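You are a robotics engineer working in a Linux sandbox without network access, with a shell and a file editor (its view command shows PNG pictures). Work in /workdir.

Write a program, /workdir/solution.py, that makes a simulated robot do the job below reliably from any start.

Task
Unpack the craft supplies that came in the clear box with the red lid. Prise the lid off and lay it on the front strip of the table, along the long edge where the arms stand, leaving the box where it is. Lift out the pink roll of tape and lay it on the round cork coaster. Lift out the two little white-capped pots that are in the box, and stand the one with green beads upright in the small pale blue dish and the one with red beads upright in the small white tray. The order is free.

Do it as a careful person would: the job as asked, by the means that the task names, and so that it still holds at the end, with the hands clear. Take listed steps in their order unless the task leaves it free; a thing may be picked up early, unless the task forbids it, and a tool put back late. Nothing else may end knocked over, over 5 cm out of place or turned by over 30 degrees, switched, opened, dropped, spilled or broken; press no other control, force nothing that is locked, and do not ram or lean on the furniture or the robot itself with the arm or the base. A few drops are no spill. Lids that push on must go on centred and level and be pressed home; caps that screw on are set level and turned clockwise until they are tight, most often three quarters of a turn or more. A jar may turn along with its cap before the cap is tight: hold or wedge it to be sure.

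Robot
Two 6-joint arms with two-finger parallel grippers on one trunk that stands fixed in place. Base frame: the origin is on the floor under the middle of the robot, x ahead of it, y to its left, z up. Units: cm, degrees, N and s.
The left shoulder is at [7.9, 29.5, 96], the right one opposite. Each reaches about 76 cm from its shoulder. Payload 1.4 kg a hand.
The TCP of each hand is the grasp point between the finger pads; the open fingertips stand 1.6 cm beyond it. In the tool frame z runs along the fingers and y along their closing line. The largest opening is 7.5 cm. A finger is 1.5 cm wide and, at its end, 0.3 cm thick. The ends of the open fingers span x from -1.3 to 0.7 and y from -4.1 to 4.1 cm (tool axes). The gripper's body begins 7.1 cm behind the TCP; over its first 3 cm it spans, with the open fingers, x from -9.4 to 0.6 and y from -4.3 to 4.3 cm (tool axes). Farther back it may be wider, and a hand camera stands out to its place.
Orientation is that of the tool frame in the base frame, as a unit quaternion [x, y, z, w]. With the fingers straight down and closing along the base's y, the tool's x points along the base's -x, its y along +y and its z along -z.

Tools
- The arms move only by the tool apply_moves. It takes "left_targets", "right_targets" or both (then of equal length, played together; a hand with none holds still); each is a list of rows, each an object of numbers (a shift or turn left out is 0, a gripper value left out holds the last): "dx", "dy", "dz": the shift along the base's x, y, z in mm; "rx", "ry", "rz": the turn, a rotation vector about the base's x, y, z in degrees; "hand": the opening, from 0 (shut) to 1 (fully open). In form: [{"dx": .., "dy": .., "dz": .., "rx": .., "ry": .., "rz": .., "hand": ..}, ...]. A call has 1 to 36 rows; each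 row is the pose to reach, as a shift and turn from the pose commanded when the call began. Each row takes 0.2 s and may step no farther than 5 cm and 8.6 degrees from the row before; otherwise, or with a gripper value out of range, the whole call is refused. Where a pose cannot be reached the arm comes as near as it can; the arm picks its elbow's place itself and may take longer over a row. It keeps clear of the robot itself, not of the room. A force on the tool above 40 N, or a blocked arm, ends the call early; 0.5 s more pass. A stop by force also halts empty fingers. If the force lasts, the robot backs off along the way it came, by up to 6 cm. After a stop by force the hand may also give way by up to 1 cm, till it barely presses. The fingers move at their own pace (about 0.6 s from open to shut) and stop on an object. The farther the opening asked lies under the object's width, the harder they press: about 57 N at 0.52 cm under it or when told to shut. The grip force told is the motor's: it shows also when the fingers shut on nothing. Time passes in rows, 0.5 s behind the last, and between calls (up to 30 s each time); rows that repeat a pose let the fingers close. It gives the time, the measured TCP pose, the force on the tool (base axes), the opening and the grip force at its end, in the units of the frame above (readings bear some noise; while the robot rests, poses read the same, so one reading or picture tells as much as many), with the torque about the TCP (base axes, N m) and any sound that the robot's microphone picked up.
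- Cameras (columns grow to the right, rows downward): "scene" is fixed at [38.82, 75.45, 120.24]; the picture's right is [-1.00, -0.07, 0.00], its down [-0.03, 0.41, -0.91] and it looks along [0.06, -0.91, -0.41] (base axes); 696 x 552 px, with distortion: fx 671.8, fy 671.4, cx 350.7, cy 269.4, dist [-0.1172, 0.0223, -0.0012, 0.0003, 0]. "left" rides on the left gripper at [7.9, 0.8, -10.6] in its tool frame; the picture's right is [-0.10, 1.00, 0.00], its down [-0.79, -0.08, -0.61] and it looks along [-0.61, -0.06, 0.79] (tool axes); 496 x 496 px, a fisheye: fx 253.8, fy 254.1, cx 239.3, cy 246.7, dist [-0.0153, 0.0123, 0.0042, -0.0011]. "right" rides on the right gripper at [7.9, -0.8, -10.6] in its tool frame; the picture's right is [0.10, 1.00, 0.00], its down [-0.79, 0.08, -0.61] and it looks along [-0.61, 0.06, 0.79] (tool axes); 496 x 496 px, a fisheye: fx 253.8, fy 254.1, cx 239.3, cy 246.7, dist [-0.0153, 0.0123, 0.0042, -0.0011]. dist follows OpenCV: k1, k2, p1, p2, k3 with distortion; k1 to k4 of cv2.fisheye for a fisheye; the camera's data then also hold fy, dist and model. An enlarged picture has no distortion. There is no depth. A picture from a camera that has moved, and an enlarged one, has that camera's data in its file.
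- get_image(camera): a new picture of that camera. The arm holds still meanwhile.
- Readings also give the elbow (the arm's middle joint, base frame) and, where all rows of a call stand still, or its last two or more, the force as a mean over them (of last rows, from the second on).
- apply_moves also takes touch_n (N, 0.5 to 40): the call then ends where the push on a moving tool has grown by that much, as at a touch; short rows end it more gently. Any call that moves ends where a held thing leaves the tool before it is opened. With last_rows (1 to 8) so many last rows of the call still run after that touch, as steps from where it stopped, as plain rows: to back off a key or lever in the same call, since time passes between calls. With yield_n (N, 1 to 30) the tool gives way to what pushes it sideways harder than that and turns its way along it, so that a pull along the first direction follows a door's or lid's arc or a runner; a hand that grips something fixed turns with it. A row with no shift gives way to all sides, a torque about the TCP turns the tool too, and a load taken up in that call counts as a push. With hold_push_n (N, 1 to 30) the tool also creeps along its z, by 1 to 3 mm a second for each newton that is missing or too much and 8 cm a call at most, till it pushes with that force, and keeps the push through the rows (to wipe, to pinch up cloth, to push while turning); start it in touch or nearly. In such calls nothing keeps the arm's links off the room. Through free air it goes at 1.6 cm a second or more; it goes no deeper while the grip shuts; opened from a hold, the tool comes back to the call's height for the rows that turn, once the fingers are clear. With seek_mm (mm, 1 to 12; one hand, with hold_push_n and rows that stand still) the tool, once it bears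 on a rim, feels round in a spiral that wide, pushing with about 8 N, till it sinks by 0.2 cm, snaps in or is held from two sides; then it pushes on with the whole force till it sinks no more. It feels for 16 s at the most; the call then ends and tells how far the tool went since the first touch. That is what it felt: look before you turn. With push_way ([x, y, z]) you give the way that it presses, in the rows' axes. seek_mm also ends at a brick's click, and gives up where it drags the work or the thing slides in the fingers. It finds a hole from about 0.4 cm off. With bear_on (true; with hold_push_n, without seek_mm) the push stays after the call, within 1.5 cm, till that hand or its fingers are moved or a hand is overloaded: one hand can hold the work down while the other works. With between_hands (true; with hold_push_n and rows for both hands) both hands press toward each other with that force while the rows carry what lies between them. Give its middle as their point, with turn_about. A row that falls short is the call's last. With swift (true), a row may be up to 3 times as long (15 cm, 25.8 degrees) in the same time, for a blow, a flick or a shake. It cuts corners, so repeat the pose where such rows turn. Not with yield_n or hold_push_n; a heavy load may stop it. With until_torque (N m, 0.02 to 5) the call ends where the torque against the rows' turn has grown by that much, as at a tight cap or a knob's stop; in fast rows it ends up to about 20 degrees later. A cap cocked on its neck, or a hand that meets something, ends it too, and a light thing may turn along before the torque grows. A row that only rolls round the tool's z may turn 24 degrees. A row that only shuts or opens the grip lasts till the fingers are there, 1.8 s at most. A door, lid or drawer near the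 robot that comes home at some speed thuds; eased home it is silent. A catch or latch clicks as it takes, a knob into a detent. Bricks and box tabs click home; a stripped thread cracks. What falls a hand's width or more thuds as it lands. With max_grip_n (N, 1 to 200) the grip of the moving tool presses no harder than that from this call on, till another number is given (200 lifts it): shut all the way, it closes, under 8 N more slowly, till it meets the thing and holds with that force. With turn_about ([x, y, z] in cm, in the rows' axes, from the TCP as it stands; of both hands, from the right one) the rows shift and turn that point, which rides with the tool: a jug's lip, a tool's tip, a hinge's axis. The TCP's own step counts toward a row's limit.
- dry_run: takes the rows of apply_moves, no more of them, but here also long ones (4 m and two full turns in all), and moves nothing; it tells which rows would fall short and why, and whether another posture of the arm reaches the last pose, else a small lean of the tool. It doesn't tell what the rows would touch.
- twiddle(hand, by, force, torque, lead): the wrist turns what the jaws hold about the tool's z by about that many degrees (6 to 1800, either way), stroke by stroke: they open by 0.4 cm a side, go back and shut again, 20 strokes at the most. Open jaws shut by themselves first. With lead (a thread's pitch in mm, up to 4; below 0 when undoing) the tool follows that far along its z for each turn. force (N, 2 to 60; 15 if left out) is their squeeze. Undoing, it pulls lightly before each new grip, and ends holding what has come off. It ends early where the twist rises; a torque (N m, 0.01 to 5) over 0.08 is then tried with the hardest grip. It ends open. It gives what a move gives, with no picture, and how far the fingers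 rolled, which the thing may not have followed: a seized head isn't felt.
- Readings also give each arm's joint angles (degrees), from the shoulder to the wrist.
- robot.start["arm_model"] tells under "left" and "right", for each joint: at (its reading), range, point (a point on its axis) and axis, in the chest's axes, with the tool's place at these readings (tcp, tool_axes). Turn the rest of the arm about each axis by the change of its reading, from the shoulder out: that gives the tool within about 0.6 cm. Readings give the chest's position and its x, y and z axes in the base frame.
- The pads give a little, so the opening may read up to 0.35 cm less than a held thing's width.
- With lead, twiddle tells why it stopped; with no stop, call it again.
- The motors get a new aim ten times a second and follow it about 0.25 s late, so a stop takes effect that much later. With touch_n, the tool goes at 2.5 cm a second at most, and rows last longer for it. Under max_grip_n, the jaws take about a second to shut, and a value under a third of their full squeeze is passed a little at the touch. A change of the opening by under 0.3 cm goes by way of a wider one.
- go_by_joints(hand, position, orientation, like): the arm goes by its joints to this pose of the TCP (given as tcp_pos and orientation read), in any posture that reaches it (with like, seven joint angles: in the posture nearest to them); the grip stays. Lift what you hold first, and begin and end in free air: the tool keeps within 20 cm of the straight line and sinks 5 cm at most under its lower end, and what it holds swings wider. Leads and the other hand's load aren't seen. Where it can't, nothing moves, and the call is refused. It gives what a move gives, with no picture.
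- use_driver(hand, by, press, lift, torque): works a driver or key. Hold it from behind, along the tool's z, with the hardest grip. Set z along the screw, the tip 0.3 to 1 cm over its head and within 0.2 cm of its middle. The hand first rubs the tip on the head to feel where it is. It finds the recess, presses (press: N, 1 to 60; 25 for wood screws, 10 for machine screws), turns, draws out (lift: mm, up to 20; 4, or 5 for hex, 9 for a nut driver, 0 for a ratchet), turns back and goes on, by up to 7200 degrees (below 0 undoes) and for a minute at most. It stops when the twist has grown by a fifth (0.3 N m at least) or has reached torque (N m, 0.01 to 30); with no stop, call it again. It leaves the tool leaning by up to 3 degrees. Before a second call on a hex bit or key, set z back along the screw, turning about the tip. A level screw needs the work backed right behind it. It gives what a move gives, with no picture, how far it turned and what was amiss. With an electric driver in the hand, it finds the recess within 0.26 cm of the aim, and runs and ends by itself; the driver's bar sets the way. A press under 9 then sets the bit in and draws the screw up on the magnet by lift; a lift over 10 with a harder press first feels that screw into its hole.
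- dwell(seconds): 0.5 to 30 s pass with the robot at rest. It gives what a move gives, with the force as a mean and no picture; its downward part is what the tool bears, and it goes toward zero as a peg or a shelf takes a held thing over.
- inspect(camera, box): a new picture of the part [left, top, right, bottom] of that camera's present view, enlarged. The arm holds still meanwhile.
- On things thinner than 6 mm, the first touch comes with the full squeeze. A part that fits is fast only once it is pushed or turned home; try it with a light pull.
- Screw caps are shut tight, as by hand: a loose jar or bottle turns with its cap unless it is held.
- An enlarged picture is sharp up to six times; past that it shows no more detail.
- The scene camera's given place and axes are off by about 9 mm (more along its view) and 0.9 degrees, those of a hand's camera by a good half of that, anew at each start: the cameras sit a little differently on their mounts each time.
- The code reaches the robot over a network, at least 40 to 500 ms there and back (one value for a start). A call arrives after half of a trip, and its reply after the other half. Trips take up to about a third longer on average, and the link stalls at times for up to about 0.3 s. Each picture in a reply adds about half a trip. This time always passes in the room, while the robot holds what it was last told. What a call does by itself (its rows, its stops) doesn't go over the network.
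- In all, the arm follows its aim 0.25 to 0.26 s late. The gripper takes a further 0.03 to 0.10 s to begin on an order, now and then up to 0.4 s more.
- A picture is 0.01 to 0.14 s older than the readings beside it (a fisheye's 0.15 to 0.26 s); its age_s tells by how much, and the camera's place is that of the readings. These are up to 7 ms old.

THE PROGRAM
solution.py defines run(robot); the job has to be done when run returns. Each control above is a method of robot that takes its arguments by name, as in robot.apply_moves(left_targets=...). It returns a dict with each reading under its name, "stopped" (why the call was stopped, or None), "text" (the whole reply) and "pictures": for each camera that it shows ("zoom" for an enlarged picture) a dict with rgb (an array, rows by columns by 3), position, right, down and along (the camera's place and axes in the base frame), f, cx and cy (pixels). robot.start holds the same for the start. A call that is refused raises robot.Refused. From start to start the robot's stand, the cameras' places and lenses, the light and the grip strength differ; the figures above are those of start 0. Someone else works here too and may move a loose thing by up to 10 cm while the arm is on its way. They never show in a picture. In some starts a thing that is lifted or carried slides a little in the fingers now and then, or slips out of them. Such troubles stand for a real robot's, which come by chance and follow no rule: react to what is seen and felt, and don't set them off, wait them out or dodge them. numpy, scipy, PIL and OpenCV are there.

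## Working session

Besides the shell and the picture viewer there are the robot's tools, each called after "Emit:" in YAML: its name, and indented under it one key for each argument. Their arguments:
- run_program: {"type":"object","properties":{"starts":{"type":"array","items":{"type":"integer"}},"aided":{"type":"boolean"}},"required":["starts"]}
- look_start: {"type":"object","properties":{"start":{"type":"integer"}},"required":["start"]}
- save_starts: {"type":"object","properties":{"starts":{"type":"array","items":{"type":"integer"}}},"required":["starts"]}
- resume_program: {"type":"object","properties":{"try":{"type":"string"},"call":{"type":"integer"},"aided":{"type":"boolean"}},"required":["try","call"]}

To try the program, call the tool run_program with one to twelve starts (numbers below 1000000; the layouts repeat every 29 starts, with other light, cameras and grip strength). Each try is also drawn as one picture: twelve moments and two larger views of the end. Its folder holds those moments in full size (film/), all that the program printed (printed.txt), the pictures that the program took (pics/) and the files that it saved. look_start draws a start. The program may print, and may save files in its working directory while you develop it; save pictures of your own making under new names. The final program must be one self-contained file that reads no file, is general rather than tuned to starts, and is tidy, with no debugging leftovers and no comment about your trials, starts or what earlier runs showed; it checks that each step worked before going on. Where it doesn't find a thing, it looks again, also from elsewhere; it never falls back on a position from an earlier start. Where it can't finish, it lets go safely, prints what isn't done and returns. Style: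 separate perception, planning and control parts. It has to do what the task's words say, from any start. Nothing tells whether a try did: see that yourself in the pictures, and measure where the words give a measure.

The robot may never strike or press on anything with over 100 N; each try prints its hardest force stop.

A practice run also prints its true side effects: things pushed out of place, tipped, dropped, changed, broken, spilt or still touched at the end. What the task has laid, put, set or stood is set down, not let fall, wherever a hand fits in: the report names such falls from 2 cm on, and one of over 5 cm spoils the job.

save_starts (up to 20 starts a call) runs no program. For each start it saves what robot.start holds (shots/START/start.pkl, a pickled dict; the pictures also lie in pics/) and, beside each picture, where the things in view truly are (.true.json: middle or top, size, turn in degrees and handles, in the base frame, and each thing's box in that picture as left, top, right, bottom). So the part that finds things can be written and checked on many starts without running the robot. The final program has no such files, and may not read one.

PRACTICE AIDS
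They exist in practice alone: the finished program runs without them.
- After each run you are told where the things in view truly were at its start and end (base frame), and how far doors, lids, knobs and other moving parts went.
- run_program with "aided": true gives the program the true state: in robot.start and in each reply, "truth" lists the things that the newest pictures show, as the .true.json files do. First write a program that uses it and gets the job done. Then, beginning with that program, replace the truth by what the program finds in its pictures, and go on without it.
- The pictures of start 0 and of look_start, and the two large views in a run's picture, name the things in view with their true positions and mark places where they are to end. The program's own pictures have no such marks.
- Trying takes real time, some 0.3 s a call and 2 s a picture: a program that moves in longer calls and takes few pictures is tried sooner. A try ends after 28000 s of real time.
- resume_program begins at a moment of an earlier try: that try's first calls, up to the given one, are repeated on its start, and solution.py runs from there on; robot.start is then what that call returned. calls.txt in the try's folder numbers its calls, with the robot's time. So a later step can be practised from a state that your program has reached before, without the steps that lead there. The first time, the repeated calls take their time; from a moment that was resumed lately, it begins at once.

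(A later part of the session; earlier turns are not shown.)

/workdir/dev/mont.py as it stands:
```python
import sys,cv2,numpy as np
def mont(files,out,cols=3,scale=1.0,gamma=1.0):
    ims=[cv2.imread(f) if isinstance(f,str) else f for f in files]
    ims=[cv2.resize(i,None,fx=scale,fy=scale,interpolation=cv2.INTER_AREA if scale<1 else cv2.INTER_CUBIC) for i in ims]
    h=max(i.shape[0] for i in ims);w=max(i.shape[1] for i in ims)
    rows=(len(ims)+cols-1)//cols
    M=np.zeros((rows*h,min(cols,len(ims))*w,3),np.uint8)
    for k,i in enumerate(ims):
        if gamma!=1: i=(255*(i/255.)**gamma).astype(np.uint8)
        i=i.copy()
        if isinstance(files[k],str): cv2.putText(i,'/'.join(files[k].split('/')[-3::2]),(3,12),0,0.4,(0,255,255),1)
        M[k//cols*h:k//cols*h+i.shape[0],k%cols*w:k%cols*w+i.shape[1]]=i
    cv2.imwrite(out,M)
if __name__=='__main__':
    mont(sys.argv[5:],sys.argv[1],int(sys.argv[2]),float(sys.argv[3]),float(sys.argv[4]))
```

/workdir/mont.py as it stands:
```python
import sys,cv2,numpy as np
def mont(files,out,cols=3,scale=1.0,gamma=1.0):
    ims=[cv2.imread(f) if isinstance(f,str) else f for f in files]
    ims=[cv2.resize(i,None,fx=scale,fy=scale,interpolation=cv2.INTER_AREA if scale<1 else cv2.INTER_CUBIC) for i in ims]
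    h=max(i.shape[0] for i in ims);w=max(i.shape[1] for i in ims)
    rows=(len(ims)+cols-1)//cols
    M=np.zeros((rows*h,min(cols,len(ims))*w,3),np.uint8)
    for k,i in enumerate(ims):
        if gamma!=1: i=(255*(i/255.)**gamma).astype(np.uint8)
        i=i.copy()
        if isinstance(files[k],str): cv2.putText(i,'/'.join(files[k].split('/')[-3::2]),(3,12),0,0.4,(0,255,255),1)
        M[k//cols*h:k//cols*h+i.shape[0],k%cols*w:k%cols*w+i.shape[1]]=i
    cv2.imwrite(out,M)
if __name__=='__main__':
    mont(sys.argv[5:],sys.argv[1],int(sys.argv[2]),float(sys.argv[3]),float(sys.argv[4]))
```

Emit:
run_program:
  starts: [152,153,154,155,156,157,158,159,160,161,162,163]

```text
start 152: the program ran to its end; ended at 304 s after 163 calls; force stops 0; side effects: none; picture: runs/055_start152/film.png
truly, at the start (base frame, cm): food box middle [36.0, -3.0, 77.0], turned 0.0 degrees; roll of washi tape middle [31.5, -3.0, 75.1], turned -90.0 degrees; round cork coaster middle [48.0, -15.0, 74.2], turned -90.0 degrees; pot of green drills middle [36.2, -3.0, 76.6], turned -90.0 degrees; small glazed dish middle [50.2, -2.8, 74.8], turned -90.0 degrees; pot of red drills middle [40.8, -3.0, 76.6], turned -90.0 degrees; white drill tray middle [52.0, 8.5, 74.5], turned -96.0 degrees; lid middle [36.0, -3.0, 79.9], turned 0.0 degrees; blue drill pen middle [48.5, -35.0, 74.6], turned -102.0 degrees; multi-placer of the pink drill pen middle [47.3, 1.5, 74.4], turned -87.0 degrees; pink drill pen middle [47.0, 7.5, 74.6], turned -87.0 degrees; lid of the clear wax pot middle [49.8, 19.0, 75.4], turned -90.0 degrees; piece of pink wax middle [49.8, 19.0, 74.8], turned -40.0 degrees; clear wax pot middle [49.8, 19.0, 74.7], turned -90.0 degrees; lid of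 the clear wax pot middle [51.5, 23.5, 75.4], turned -90.0 degrees; piece of pink wax middle [51.5, 23.5, 74.8], turned -65.0 degrees
truly, at the end (base frame, cm): food box middle [36.0, -3.0, 77.0], turned 0.0 degrees; roll of washi tape middle [47.6, -14.6, 75.2], turned -162.0 degrees; round cork coaster middle [47.9, -14.5, 74.2], turned -90.0 degrees; pot of green drills middle [50.2, -2.3, 76.6], turned -116.0 degrees; small glazed dish middle [50.2, -2.8, 74.8], turned -90.0 degrees; pot of red drills middle [52.0, 8.6, 76.5], turned -91.0 degrees; white drill tray middle [52.0, 8.5, 74.5], turned -96.0 degrees; lid middle [26.9, -22.4, 75.3], turned 90.0 degrees; blue drill pen middle [48.5, -35.0, 74.6], turned -102.0 degrees; multi-placer of the blue drill pen middle [47.2, -40.9, 74.4], turned -102.0 degrees; lid of the clear wax pot middle [51.5, 23.5, 75.4], turned -90.0 degrees; lid of the clear wax pot middle [49.8, 19.0, 75.4], turned -90.0 degrees; piece of pink wax middle [51.5, 23.5, 74.8], turned -65.0 degrees; clear wax pot middle [51.5, 23.5, 74.7], turned -90.0 degrees; piece of pink wax middle [49.8, 19.0, 74.8], turned -40.0 degrees; cream drawstring pouch middle [54.8, 32.8, 75.3]
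truly, parts that move: upper arm of the tweezers turns from 0 (shut) to 3 (open) degrees: -0 at the start, -0 to -0 on the way, -0 at the end
All is done.

start 153: the program ran to its end; ended at 291 s after 171 calls; force stops 0; side effects: none; picture: runs/055_start153/film.png
truly, at the start (base frame, cm): food box middle [46.0, 2.0, 77.0], turned 0.0 degrees; roll of washi tape middle [41.5, 2.0, 75.1], turned -90.0 degrees; round cork coaster middle [58.0, -10.0, 74.2], turned -90.0 degrees; pot of green drills middle [46.2, 2.0, 76.6], turned -90.0 degrees; small glazed dish middle [60.2, 2.2, 74.8], turned -90.0 degrees; pot of red drills middle [50.8, 2.0, 76.6], turned -90.0 degrees; white drill tray middle [62.0, 13.5, 74.5], turned -96.0 degrees; lid middle [46.0, 2.0, 79.9], turned 0.0 degrees; pink drill pen middle [57.0, 12.5, 74.6], turned -87.0 degrees; lid of the clear wax pot middle [59.8, 24.0, 75.4], turned -90.0 degrees; piece of pink wax middle [59.8, 24.0, 74.8], turned -40.0 degrees; clear wax pot middle [59.8, 24.0, 74.7], turned -90.0 degrees; multi-placer of the pink drill pen middle [57.3, 6.5, 74.4], turned -87.0 degrees; lid of the clear wax pot middle [61.5, 28.5, 75.4], turned -90.0 degrees; piece of pink wax middle [61.5, 28.5, 74.8], turned -65.0 degrees; clear wax pot middle [61.5, 28.5, 74.7], turned -90.0 degrees
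truly, at the end (base frame, cm): food box middle [45.8, 1.7, 77.0], turned 0.0 degrees; roll of washi tape middle [57.9, -10.4, 75.2], turned -174.0 degrees; round cork coaster middle [58.1, -10.2, 74.2], turned -90.0 degrees; pot of green drills middle [60.5, 2.3, 76.6], turned -130.0 degrees; small glazed dish middle [60.2, 2.2, 74.8], turned -90.0 degrees; pot of red drills middle [62.2, 13.6, 76.5], turned -118.0 degrees; white drill tray middle [62.0, 13.5, 74.5], turned -96.0 degrees; lid middle [36.8, 21.0, 75.3], turned -89.0 degrees; multi-placer of the blue drill pen middle [57.2, -35.9, 74.4], turned -102.0 degrees; blue drill pen middle [58.5, -30.0, 74.6], turned -102.0 degrees; lid of the clear wax pot middle [59.8, 24.0, 75.4], turned -90.0 degrees; blue flat-backed gem middle [59.1, -42.0, 74.4], turned -90.0 degrees; piece of pink wax middle [59.8, 24.0, 74.8], turned -40.0 degrees; clear wax pot middle [59.8, 24.0, 74.7], turned -90.0 degrees; lid of the clear wax pot middle [61.5, 28.5, 75.4], turned -90.0 degrees; green drill tray middle [60.0, -42.0, 74.5], turned -82.0 degrees
truly, parts that move: upper arm of the tweezers turns from 0 (shut) to 3 (open) degrees: -0 at the start, -0 to -0 on the way, -0 at the end
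All is done.

start 154: the program ran to its end; ended at 294 s after 165 calls; force stops 0; side effects: none; picture: runs/055_start154/film.png
truly, at the start (base frame, cm): food box middle [41.0, -3.0, 77.0], turned 0.0 degrees; roll of washi tape middle [36.5, -3.0, 75.1], turned -90.0 degrees; round cork coaster middle [53.0, -15.0, 74.2], turned -90.0 degrees; pot of green drills middle [41.2, -3.0, 76.6], turned -90.0 degrees; small glazed dish middle [55.2, -2.8, 74.8], turned -90.0 degrees; pot of red drills middle [45.8, -3.0, 76.6], turned -90.0 degrees; white drill tray middle [57.0, 8.5, 74.5], turned -96.0 degrees; lid middle [41.0, -3.0, 79.9], turned 0.0 degrees; pink drill pen middle [52.0, 7.5, 74.6], turned -87.0 degrees; lid of the clear wax pot middle [54.8, 19.0, 75.4], turned -90.0 degrees; piece of pink wax middle [54.8, 19.0, 74.8], turned -40.0 degrees; clear wax pot middle [54.8, 19.0, 74.7], turned -90.0 degrees; blue drill pen middle [53.5, -35.0, 74.6], turned -102.0 degrees; lid of the clear wax pot middle [56.5, 23.5, 75.4], turned -90.0 degrees; piece of pink wax middle [56.5, 23.5, 74.8], turned -65.0 degrees; clear wax pot middle [56.5, 23.5, 74.7], turned -90.0 degrees
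truly, at the end (base frame, cm): food box middle [40.9, -3.2, 77.0], turned 0.0 degrees; roll of washi tape middle [53.1, -15.1, 75.2], turned -163.0 degrees; round cork coaster middle [53.1, -15.0, 74.2], turned -90.0 degrees; pot of green drills middle [55.0, -2.9, 76.6], turned -131.0 degrees; small glazed dish middle [55.2, -2.8, 74.8], turned -90.0 degrees; pot of red drills middle [57.2, 8.3, 76.5], turned -98.0 degrees; white drill tray middle [57.0, 8.5, 74.5], turned -96.0 degrees; lid middle [31.8, -22.4, 75.3], turned 90.0 degrees; blue drill pen middle [53.5, -35.0, 74.6], turned -102.0 degrees; multi-placer of the blue drill pen middle [52.2, -40.9, 74.4], turned -102.0 degrees; red flat-backed gem middle [53.7, -44.3, 74.4], turned -90.0 degrees; lid of the clear wax pot middle [56.5, 23.5, 75.4], turned -90.0 degrees; lid of the clear wax pot middle [54.8, 19.0, 75.4], turned -90.0 degrees; piece of pink wax middle [56.5, 23.5, 74.8], turned -65.0 degrees; blue flat-backed gem middle [54.1, -47.0, 74.4], turned -90.0 degrees; piece of pink wax middle [54.8, 19.0, 74.8], turned -40.0 degrees
truly, parts that move: upper arm of the tweezers turns from 0 (shut) to 3 (open) degrees: -0 at the start, -0 to -0 on the way, -0 at the end
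All is done.

start 155: the program ran to its end; ended at 287 s after 167 calls; force stops 0; side effects: none; picture: runs/055_start155/film.png
truly, at the start (base frame, cm): food box middle [36.0, 2.0, 77.0], turned 0.0 degrees; roll of washi tape middle [31.5, 2.0, 75.1], turned -90.0 degrees; round cork coaster middle [48.0, -10.0, 74.2], turned -90.0 degrees; pot of green drills middle [36.2, 2.0, 76.6], turned -90.0 degrees; small glazed dish middle [50.2, 2.2, 74.8], turned -90.0 degrees; pot of red drills middle [40.8, 2.0, 76.6], turned -90.0 degrees; white drill tray middle [52.0, 13.5, 74.5], turned -96.0 degrees; lid middle [36.0, 2.0, 79.9], turned 0.0 degrees; pink drill pen middle [47.0, 12.5, 74.6], turned -87.0 degrees; multi-placer of the pink drill pen middle [47.3, 6.5, 74.4], turned -87.0 degrees; lid of the clear wax pot middle [49.8, 24.0, 75.4], turned -90.0 degrees; piece of pink wax middle [49.8, 24.0, 74.8], turned -40.0 degrees; clear wax pot middle [49.8, 24.0, 74.7], turned -90.0 degrees; lid of the clear wax pot middle [51.5, 28.5, 75.4], turned -90.0 degrees; piece of pink wax middle [51.5, 28.5, 74.8], turned -65.0 degrees; clear wax pot middle [51.5, 28.5, 74.7], turned -90.0 degrees
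truly, at the end (base frame, cm): food box middle [36.2, 2.0, 77.0], turned 2.0 degrees; roll of washi tape middle [48.0, -10.1, 75.2], turned -162.0 degrees; round cork coaster middle [48.2, -9.9, 74.2], turned -89.0 degrees; pot of green drills middle [50.1, 2.4, 76.6], turned -66.0 degrees; small glazed dish middle [50.2, 2.2, 74.8], turned -90.0 degrees; pot of red drills middle [51.9, 13.6, 76.5], turned -108.0 degrees; white drill tray middle [52.0, 13.5, 74.5], turned -96.0 degrees; lid middle [26.3, 21.2, 75.3], turned -87.0 degrees; multi-placer of the blue drill pen middle [47.2, -35.9, 74.4], turned -102.0 degrees; blue drill pen middle [48.5, -30.0, 74.6], turned -102.0 degrees; lid of the clear wax pot middle [49.8, 24.0, 75.4], turned -90.0 degrees; lid of the clear wax pot middle [51.5, 28.5, 75.4], turned -90.0 degrees; piece of pink wax middle [49.8, 24.0, 74.8], turned -40.0 degrees; clear wax pot middle [49.8, 24.0, 74.7], turned -90.0 degrees; piece of pink wax middle [51.5, 28.5, 74.8], turned -65.0 degrees; clear wax pot middle [51.5, 28.5, 74.7], turned -90.0 degrees
truly, parts that move: upper arm of the tweezers turns from 0 (shut) to 3 (open) degrees: -0 at the start, -0 to -0 on the way, -0 at the end
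All is done.

start 156: the program ran to its end; ended at 311 s after 172 calls; force stops 0; side effects: none; picture: runs/055_start156/film.png
truly, at the start (base frame, cm): food box middle [41.0, 2.0, 77.0], turned 0.0 degrees; roll of washi tape middle [36.5, 2.0, 75.1], turned -90.0 degrees; round cork coaster middle [53.0, -10.0, 74.2], turned -90.0 degrees; pot of green drills middle [41.2, 2.0, 76.6], turned -90.0 degrees; small glazed dish middle [55.2, 2.2, 74.8], turned -90.0 degrees; pot of red drills middle [45.8, 2.0, 76.6], turned -90.0 degrees; white drill tray middle [57.0, 13.5, 74.5], turned -96.0 degrees; lid middle [41.0, 2.0, 79.9], turned 0.0 degrees; pink drill pen middle [52.0, 12.5, 74.6], turned -87.0 degrees; multi-placer of the pink drill pen middle [52.3, 6.5, 74.4], turned -87.0 degrees; lid of the clear wax pot middle [54.8, 24.0, 75.4], turned -90.0 degrees; piece of pink wax middle [54.8, 24.0, 74.8], turned -40.0 degrees; clear wax pot middle [54.8, 24.0, 74.7], turned -90.0 degrees; blue drill pen middle [53.5, -30.0, 74.6], turned -102.0 degrees; lid of the clear wax pot middle [56.5, 28.5, 75.4], turned -90.0 degrees; piece of pink wax middle [56.5, 28.5, 74.8], turned -65.0 degrees
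truly, at the end (base frame, cm): food box middle [40.9, 1.7, 77.0], turned 0.0 degrees; roll of washi tape middle [53.0, -10.2, 75.2], turned -156.0 degrees; round cork coaster middle [53.0, -10.0, 74.2], turned -90.0 degrees; pot of green drills middle [54.8, 2.3, 76.6], turned -108.0 degrees; small glazed dish middle [55.2, 2.2, 74.8], turned -90.0 degrees; pot of red drills middle [57.1, 13.8, 76.5], turned -104.0 degrees; white drill tray middle [57.0, 13.5, 74.5], turned -96.0 degrees; lid middle [31.6, 21.1, 75.3], turned -89.0 degrees; multi-placer of the blue drill pen middle [52.2, -35.9, 74.4], turned -102.0 degrees; blue drill pen middle [53.5, -30.0, 74.6], turned -102.0 degrees; lid of the clear wax pot middle [54.8, 24.0, 75.4], turned -90.0 degrees; piece of pink wax middle [54.8, 24.0, 74.8], turned -40.0 degrees; lid of the clear wax pot middle [56.5, 28.5, 75.4], turned -90.0 degrees; blue flat-backed gem middle [54.1, -42.0, 74.4], turned -90.0 degrees; clear wax pot middle [54.8, 24.0, 74.7], turned -90.0 degrees; piece of pink wax middle [56.5, 28.5, 74.8], turned -65.0 degrees
truly, parts that move: upper arm of the tweezers turns from 0 (shut) to 3 (open) degrees: -0 at the start, -0 to -0 on the way, -0 at the end
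All is done.

start 157: the program ran to its end; ended at 319 s after 174 calls; force stops 0; side effects: none; picture: runs/055_start157/film.png
truly, at the start (base frame, cm): food box middle [46.0, 7.0, 77.0], turned 0.0 degrees; roll of washi tape middle [41.5, 7.0, 75.1], turned -90.0 degrees; round cork coaster middle [58.0, -5.0, 74.2], turned -90.0 degrees; pot of green drills middle [46.2, 7.0, 76.6], turned -90.0 degrees; small glazed dish middle [60.2, 7.2, 74.8], turned -90.0 degrees; pot of red drills middle [50.8, 7.0, 76.6], turned -90.0 degrees; white drill tray middle [62.0, 18.5, 74.5], turned -96.0 degrees; lid middle [46.0, 7.0, 79.9], turned 0.0 degrees; pink drill pen middle [57.0, 17.5, 74.6], turned -87.0 degrees; lid of the clear wax pot middle [59.8, 29.0, 75.4], turned -90.0 degrees; piece of pink wax middle [59.8, 29.0, 74.8], turned -40.0 degrees; clear wax pot middle [59.8, 29.0, 74.7], turned -90.0 degrees
truly, at the end (base frame, cm): food box middle [46.2, 7.1, 77.0], turned 0.0 degrees; roll of washi tape middle [57.6, -5.3, 75.2], turned -163.0 degrees; round cork coaster middle [58.2, -4.9, 74.2], turned -90.0 degrees; pot of green drills middle [60.6, 7.1, 76.6], turned -114.0 degrees; small glazed dish middle [60.2, 7.2, 74.8], turned -90.0 degrees; pot of red drills middle [62.4, 18.4, 76.5], turned -116.0 degrees; white drill tray middle [62.0, 18.5, 74.5], turned -96.0 degrees; lid middle [37.2, 26.4, 75.3], turned -90.0 degrees; multi-placer of the blue drill pen middle [57.2, -30.9, 74.4], turned -102.0 degrees; lid of the clear wax pot middle [59.8, 29.0, 75.4], turned -90.0 degrees; blue drill pen middle [58.5, -25.0, 74.6], turned -102.0 degrees; blue flat-backed gem middle [59.1, -37.0, 74.4], turned -90.0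 degrees; piece of pink wax middle [59.8, 29.0, 74.8], turned -40.0 degrees; clear wax pot middle [59.8, 29.0, 74.7], turned -90.0 degrees; yellow flat-backed gem middle [59.4, -39.7, 74.4], turned -90.0 degrees; pink drill pen middle [57.0, 17.5, 74.6], turned -87.0 degrees
truly, parts that move: upper arm of the tweezers turns from 0 (shut) to 3 (open) degrees: -0 at the start, -0 to -0 on the way, -0 at the end
All is done.

start 158: the program ran to its end; ended at 318 s after 162 calls; force stops 0; side effects: none; picture: runs/055_start158/film.png
truly, at the start (base frame, cm): food box middle [36.0, -3.0, 77.0], turned 0.0 degrees; roll of washi tape middle [31.5, -3.0, 75.1], turned -90.0 degrees; round cork coaster middle [48.0, -15.0, 74.2], turned -90.0 degrees; pot of green drills middle [36.2, -3.0, 76.6], turned -90.0 degrees; small glazed dish middle [50.2, -2.8, 74.8], turned -90.0 degrees; pot of red drills middle [40.8, -3.0, 76.6], turned -90.0 degrees; white drill tray middle [52.0, 8.5, 74.5], turned -96.0 degrees; lid middle [36.0, -3.0, 79.9], turned 0.0 degrees; pink drill pen middle [47.0, 7.5, 74.6], turned -87.0 degrees; blue drill pen middle [48.5, -35.0, 74.6], turned -102.0 degrees; lid of the clear wax pot middle [49.8, 19.0, 75.4], turned -90.0 degrees; piece of pink wax middle [49.8, 19.0, 74.8], turned -40.0 degrees; clear wax pot middle [49.8, 19.0, 74.7], turned -90.0 degrees; multi-placer of the pink drill pen middle [47.3, 1.5, 74.4], turned -87.0 degrees; multi-placer of the blue drill pen middle [47.2, -40.9, 74.4], turned -102.0 degrees; lid of the clear wax pot middle [51.5, 23.5, 75.4], turned -90.0 degrees
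truly, at the end (base frame, cm): food box middle [36.2, -3.1, 77.0], turned 0.0 degrees; roll of washi tape middle [48.2, -14.8, 75.2], turned -160.0 degrees; round cork coaster middle [48.2, -14.8, 74.2], turned -90.0 degrees; pot of green drills middle [50.0, -2.7, 76.6], turned -116.0 degrees; small glazed dish middle [50.2, -2.8, 74.8], turned -90.0 degrees; pot of red drills middle [51.9, 8.7, 76.5], turned -116.0 degrees; white drill tray middle [52.0, 8.5, 74.5], turned -96.0 degrees; lid middle [26.3, -22.2, 75.3], turned 89.0 degrees; blue drill pen middle [48.5, -35.0, 74.6], turned -102.0 degrees; multi-placer of the blue drill pen middle [47.2, -40.9, 74.4], turned -102.0 degrees; red flat-backed gem middle [48.7, -44.3, 74.4], turned -90.0 degrees; lid of the clear wax pot middle [51.5, 23.5, 75.4], turned -90.0 degrees; lid of the clear wax pot middle [49.8, 19.0, 75.4], turned -90.0 degrees; piece of pink wax middle [51.5, 23.5, 74.8], turned -65.0 degrees; clear wax pot middle [51.5, 23.5, 74.7], turned -90.0 degrees; blue flat-backed gem middle [49.1, -47.0, 74.4], turned -90.0 degrees
truly, parts that move: upper arm of the tweezers turns from 0 (shut) to 3 (open) degrees: -0 at the start, -0 to -0 on the way, -0 at the end
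All is done.

start 159: the program ran to its end; ended at 326 s after 168 calls; force stops 0; side effects: none; picture: runs/055_start159/film.png
truly, at the start (base frame, cm): food box middle [46.0, 2.0, 77.0], turned 0.0 degrees; roll of washi tape middle [41.5, 2.0, 75.1], turned -90.0 degrees; round cork coaster middle [58.0, -10.0, 74.2], turned -90.0 degrees; pot of green drills middle [46.2, 2.0, 76.6], turned -90.0 degrees; small glazed dish middle [60.2, 2.2, 74.8], turned -90.0 degrees; pot of red drills middle [50.8, 2.0, 76.6], turned -90.0 degrees; white drill tray middle [62.0, 13.5, 74.5], turned -96.0 degrees; lid middle [46.0, 2.0, 79.9], turned 0.0 degrees; pink drill pen middle [57.0, 12.5, 74.6], turned -87.0 degrees; multi-placer of the pink drill pen middle [57.3, 6.5, 74.4], turned -87.0 degrees; lid of the clear wax pot middle [59.8, 24.0, 75.4], turned -90.0 degrees; piece of pink wax middle [59.8, 24.0, 74.8], turned -40.0 degrees; clear wax pot middle [59.8, 24.0, 74.7], turned -90.0 degrees; lid of the clear wax pot middle [61.5, 28.5, 75.4], turned -90.0 degrees; piece of pink wax middle [61.5, 28.5, 74.8], turned -65.0 degrees; clear wax pot middle [61.5, 28.5, 74.7], turned -90.0 degrees
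truly, at the end (base frame, cm): food box middle [46.0, 1.7, 77.0], turned 0.0 degrees; roll of washi tape middle [57.7, -9.4, 75.2], turned -175.0 degrees; round cork coaster middle [57.9, -9.5, 74.2], turned -91.0 degrees; pot of green drills middle [60.6, 2.3, 76.6], turned -116.0 degrees; small glazed dish middle [60.2, 2.2, 74.8], turned -90.0 degrees; pot of red drills middle [62.1, 13.4, 76.5], turned -105.0 degrees; white drill tray middle [62.0, 13.5, 74.5], turned -96.0 degrees; lid middle [37.2, 21.2, 75.3], turned -90.0 degrees; multi-placer of the blue drill pen middle [57.2, -35.9, 74.4], turned -102.0 degrees; blue drill pen middle [58.5, -30.0, 74.6], turned -102.0 degrees; lid of the clear wax pot middle [59.8, 24.0, 75.4], turned -90.0 degrees; piece of pink wax middle [59.8, 24.0, 74.8], turned -40.0 degrees; clear wax pot middle [59.8, 24.0, 74.7], turned -90.0 degrees; blue flat-backed gem middle [59.1, -42.0, 74.4], turned -90.0 degrees; lid of the clear wax pot middle [61.5, 28.5, 75.4], turned -90.0 degrees; piece of pink wax middle [61.5, 28.5, 74.8], turned -65.0 degrees
truly, parts that move: upper arm of the tweezers turns from 0 (shut) to 3 (open) degrees: -0 at the start, -0 to -0 on the way, -0 at the end
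All is done.

start 160: the program ran to its end; ended at 299 s after 181 calls; force stops 0; side effects: none; picture: runs/055_start160/film.png
truly, at the start (base frame, cm): food box middle [41.0, -3.0, 77.0], turned 0.0 degrees; roll of washi tape middle [36.5, -3.0, 75.1], turned -90.0 degrees; round cork coaster middle [53.0, -15.0, 74.2], turned -90.0 degrees; pot of green drills middle [41.2, -3.0, 76.6], turned -90.0 degrees; small glazed dish middle [55.2, -2.8, 74.8], turned -90.0 degrees; pot of red drills middle [45.8, -3.0, 76.6], turned -90.0 degrees; white drill tray middle [57.0, 8.5, 74.5], turned -96.0 degrees; lid middle [41.0, -3.0, 79.9], turned 0.0 degrees; pink drill pen middle [52.0, 7.5, 74.6], turned -87.0 degrees; multi-placer of the pink drill pen middle [52.3, 1.5, 74.4], turned -87.0 degrees; lid of the clear wax pot middle [54.8, 19.0, 75.4], turned -90.0 degrees; piece of pink wax middle [54.8, 19.0, 74.8], turned -40.0 degrees; clear wax pot middle [54.8, 19.0, 74.7], turned -90.0 degrees; blue drill pen middle [53.5, -35.0, 74.6], turned -102.0 degrees; lid of the clear wax pot middle [56.5, 23.5, 75.4], turned -90.0 degrees; piece of pink wax middle [56.5, 23.5, 74.8], turned -65.0 degrees
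truly, at the end (base frame, cm): food box middle [41.0, -3.2, 77.0], turned -1.0 degrees; roll of washi tape middle [53.1, -15.2, 75.2], turned -160.0 degrees; round cork coaster middle [53.0, -15.0, 74.2], turned -90.0 degrees; pot of green drills middle [55.2, -3.0, 76.6], turned -132.0 degrees; small glazed dish middle [55.2, -2.8, 74.8], turned -90.0 degrees; pot of red drills middle [56.7, 7.7, 76.5], turned -114.0 degrees; white drill tray middle [57.0, 8.5, 74.5], turned -96.0 degrees; lid middle [32.2, -22.6, 75.3], turned 90.0 degrees; blue drill pen middle [53.5, -35.0, 74.6], turned -102.0 degrees; lid of the clear wax pot middle [56.5, 23.5, 75.4], turned -90.0 degrees; lid of the clear wax pot middle [54.8, 19.0, 75.4], turned -90.0 degrees; piece of pink wax middle [56.5, 23.5, 74.8], turned -65.0 degrees; clear wax pot middle [56.5, 23.5, 74.7], turned -90.0 degrees; piece of pink wax middle [54.8, 19.0, 74.8], turned -40.0 degrees; clear wax pot middle [54.8, 19.0, 74.7], turned -90.0 degrees; cream drawstring pouch middle [59.8, 32.8, 75.3]
truly, parts that move: upper arm of the tweezers turns from 0 (shut) to 3 (open) degrees: -0 at the start, -0 to -0 on the way, -0 at the end
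All is done.

start 161: the program ran to its end; ended at 270 s after 169 calls; force stops 0; side effects: none; picture: runs/055_start161/film.png
truly, at the start (base frame, cm): food box middle [36.0, 2.0, 77.0], turned 0.0 degrees; roll of washi tape middle [31.5, 2.0, 75.1], turned -90.0 degrees; round cork coaster middle [48.0, -10.0, 74.2], turned -90.0 degrees; pot of green drills middle [36.2, 2.0, 76.6], turned -90.0 degrees; small glazed dish middle [50.2, 2.2, 74.8], turned -90.0 degrees; pot of red drills middle [40.8, 2.0, 76.6], turned -90.0 degrees; white drill tray middle [52.0, 13.5, 74.5], turned -96.0 degrees; lid middle [36.0, 2.0, 79.9], turned 0.0 degrees; blue drill pen middle [48.5, -30.0, 74.6], turned -102.0 degrees; pink drill pen middle [47.0, 12.5, 74.6], turned -87.0 degrees; multi-placer of the blue drill pen middle [47.2, -35.9, 74.4], turned -102.0 degrees; multi-placer of the pink drill pen middle [47.3, 6.5, 74.4], turned -87.0 degrees; lid of the clear wax pot middle [49.8, 24.0, 75.4], turned -90.0 degrees; piece of pink wax middle [49.8, 24.0, 74.8], turned -40.0 degrees; clear wax pot middle [49.8, 24.0, 74.7], turned -90.0 degrees; lid of the clear wax pot middle [51.5, 28.5, 75.4], turned -90.0 degrees
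truly, at the end (base frame, cm): food box middle [36.1, 1.8, 77.0], turned 0.0 degrees; roll of washi tape middle [48.0, -10.0, 75.2], turned -162.0 degrees; round cork coaster middle [48.0, -10.0, 74.2], turned -90.0 degrees; pot of green drills middle [50.0, 2.4, 76.6], turned -112.0 degrees; small glazed dish middle [50.2, 2.2, 74.8], turned -90.0 degrees; pot of red drills middle [51.8, 13.5, 76.5], turned -108.0 degrees; white drill tray middle [52.0, 13.5, 74.5], turned -96.0 degrees; lid middle [26.1, 21.1, 75.3], turned -86.0 degrees; multi-placer of the blue drill pen middle [47.2, -35.9, 74.4], turned -102.0 degrees; blue drill pen middle [48.5, -30.0, 74.6], turned -102.0 degrees; lid of the clear wax pot middle [49.8, 24.0, 75.4], turned -90.0 degrees; lid of the clear wax pot middle [51.5, 28.5, 75.4], turned -90.0 degrees; piece of pink wax middle [49.8, 24.0, 74.8], turned -40.0 degrees; clear wax pot middle [49.8, 24.0, 74.7], turned -90.0 degrees; piece of pink wax middle [51.5, 28.5, 74.8], turned -65.0 degrees; clear wax pot middle [51.5, 28.5, 74.7], turned -90.0 degrees
truly, parts that move: upper arm of the tweezers turns from 0 (shut) to 3 (open) degrees: -0 at the start, -0 to -0 on the way, -0 at the end
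All is done.

start 162: the program ran to its end; ended at 288 s after 165 calls; force stops 0; side effects: none; picture: runs/055_start162/film.png
truly, at the start (base frame, cm): food box middle [41.0, 2.0, 77.0], turned 0.0 degrees; roll of washi tape middle [36.5, 2.0, 75.1], turned -90.0 degrees; round cork coaster middle [53.0, -10.0, 74.2], turned -90.0 degrees; pot of green drills middle [41.2, 2.0, 76.6], turned -90.0 degrees; small glazed dish middle [55.2, 2.2, 74.8], turned -90.0 degrees; pot of red drills middle [45.8, 2.0, 76.6], turned -90.0 degrees; white drill tray middle [57.0, 13.5, 74.5], turned -96.0 degrees; lid middle [41.0, 2.0, 79.9], turned 0.0 degrees; pink drill pen middle [52.0, 12.5, 74.6], turned -87.0 degrees; multi-placer of the pink drill pen middle [52.3, 6.5, 74.4], turned -87.0 degrees; lid of the clear wax pot middle [54.8, 24.0, 75.4], turned -90.0 degrees; piece of pink wax middle [54.8, 24.0, 74.8], turned -40.0 degrees; clear wax pot middle [54.8, 24.0, 74.7], turned -90.0 degrees; blue drill pen middle [53.5, -30.0, 74.6], turned -102.0 degrees; lid of the clear wax pot middle [56.5, 28.5, 75.4], turned -90.0 degrees; piece of pink wax middle [56.5, 28.5, 74.8], turned -65.0 degrees
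truly, at the end (base frame, cm): food box middle [41.0, 1.8, 77.0], turned 0.0 degrees; roll of washi tape middle [53.0, -9.9, 75.2], turned -160.0 degrees; round cork coaster middle [53.1, -10.0, 74.2], turned -90.0 degrees; pot of green drills middle [55.5, 2.4, 76.6], turned -108.0 degrees; small glazed dish middle [55.2, 2.2, 74.8], turned -90.0 degrees; pot of red drills middle [57.1, 13.5, 76.5], turned -107.0 degrees; white drill tray middle [57.0, 13.5, 74.5], turned -96.0 degrees; lid middle [31.9, 21.0, 75.3], turned -90.0 degrees; multi-placer of the blue drill pen middle [52.2, -35.9, 74.4], turned -102.0 degrees; blue drill pen middle [53.5, -30.0, 74.6], turned -102.0 degrees; lid of the clear wax pot middle [54.8, 24.0, 75.4], turned -90.0 degrees; blue flat-backed gem middle [54.1, -42.0, 74.4], turned -90.0 degrees; piece of pink wax middle [54.8, 24.0, 74.8], turned -40.0 degrees; clear wax pot middle [54.8, 24.0, 74.7], turned -90.0 degrees; lid of the clear wax pot middle [56.5, 28.5, 75.4], turned -90.0 degrees; green drill tray middle [55.0, -42.0, 74.5], turned -82.0 degrees
truly, parts that move: upper arm of the tweezers turns from 0 (shut) to 3 (open) degrees: -0 at the start, -0 to -0 on the way, -0 at the end
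All is done.

start 163: the program ran to its end; ended at 288 s after 173 calls; force stops 0; side effects: none; picture: runs/055_start163/film.png
truly, at the start (base frame, cm): food box middle [46.0, 7.0, 77.0], turned 0.0 degrees; roll of washi tape middle [41.5, 7.0, 75.1], turned -90.0 degrees; round cork coaster middle [58.0, -5.0, 74.2], turned -90.0 degrees; pot of green drills middle [46.2, 7.0, 76.6], turned -90.0 degrees; small glazed dish middle [60.2, 7.2, 74.8], turned -90.0 degrees; pot of red drills middle [50.8, 7.0, 76.6], turned -90.0 degrees; white drill tray middle [62.0, 18.5, 74.5], turned -96.0 degrees; lid middle [46.0, 7.0, 79.9], turned 0.0 degrees; pink drill pen middle [57.0, 17.5, 74.6], turned -87.0 degrees; lid of the clear wax pot middle [59.8, 29.0, 75.4], turned -90.0 degrees; piece of pink wax middle [59.8, 29.0, 74.8], turned -40.0 degrees; clear wax pot middle [59.8, 29.0, 74.7], turned -90.0 degrees; blue drill pen middle [58.5, -25.0, 74.6], turned -102.0 degrees; lid of the clear wax pot middle [61.5, 33.5, 75.4], turned -90.0 degrees; piece of pink wax middle [61.5, 33.5, 74.8], turned -65.0 degrees; clear wax pot middle [61.5, 33.5, 74.7], turned -90.0 degrees
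truly, at the end (base frame, cm): food box middle [45.9, 6.9, 77.0], turned -1.0 degrees; roll of washi tape middle [57.4, -4.6, 75.2], turned 174.0 degrees; round cork coaster middle [57.9, -4.7, 74.2], turned -90.0 degrees; pot of green drills middle [60.5, 7.4, 76.6], turned -112.0 degrees; small glazed dish middle [60.2, 7.2, 74.8], turned -90.0 degrees; pot of red drills middle [62.0, 18.5, 76.5], turned -115.0 degrees; white drill tray middle [62.2, 18.4, 74.5], turned -96.0 degrees; lid middle [36.7, 26.1, 75.3], turned -90.0 degrees; multi-placer of the blue drill pen middle [57.2, -30.9, 74.4], turned -102.0 degrees; lid of the clear wax pot middle [59.8, 29.0, 75.4], turned -90.0 degrees; red flat-backed gem middle [58.7, -34.3, 74.4], turned -90.0 degrees; piece of pink wax middle [59.8, 29.0, 74.8], turned -40.0 degrees; clear wax pot middle [59.8, 29.0, 74.7], turned -90.0 degrees; blue flat-backed gem middle [59.1, -37.0, 74.4], turned -90.0 degrees; blue drill pen middle [58.5, -25.0, 74.6], turned -102.0 degrees; pink drill pen middle [57.0, 17.5, 74.6], turned -87.0 degrees
truly, parts that move: upper arm of the tweezers turns from 0 (shut) to 3 (open) degrees: -0 at the start, -0 to -0 on the way, -0 at the end
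All is done.
```

View /workdir/runs/055_start160/film.png

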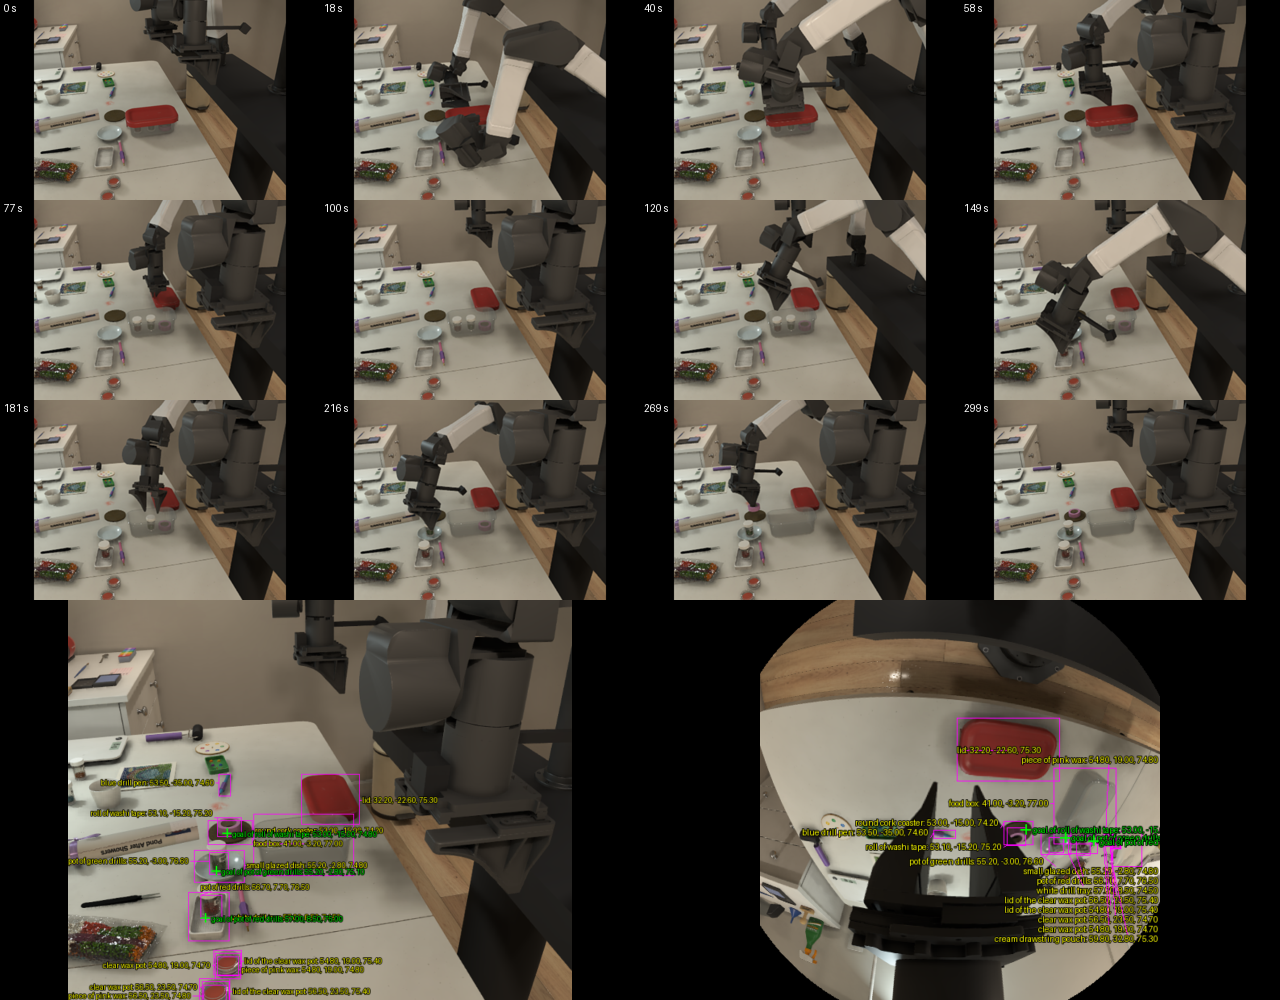

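```bash
cd /workdir; cat > dev/ends.py <<'E'
import sys,glob,cv2,numpy as np
sys.path.insert(0,'/workdir')
from mont import mont
ims=[]
for d in sorted(glob.glob('runs/%s_start*'%sys.argv[1])):
    p=sorted(glob.glob(d+'/pics/*.png'))[-1];im=cv2.imread(p)[:280];cv2.putText(im,d[5:],(5,20),0,.6,(0,0,255),2);ims.append(im)
mont(ims,'/tmp/ends.png',3,1.0)
E
python dev/ends.py 055; ls runs/055_start160/film
```

```text
00_0s.png
01_18s.png
02_40s.png
03_58s.png
04_77s.png
05_100s.png
06_120s.png
07_149s.png
08_181s.png
09_216s.png
10_269s.png
11_299s.png
```

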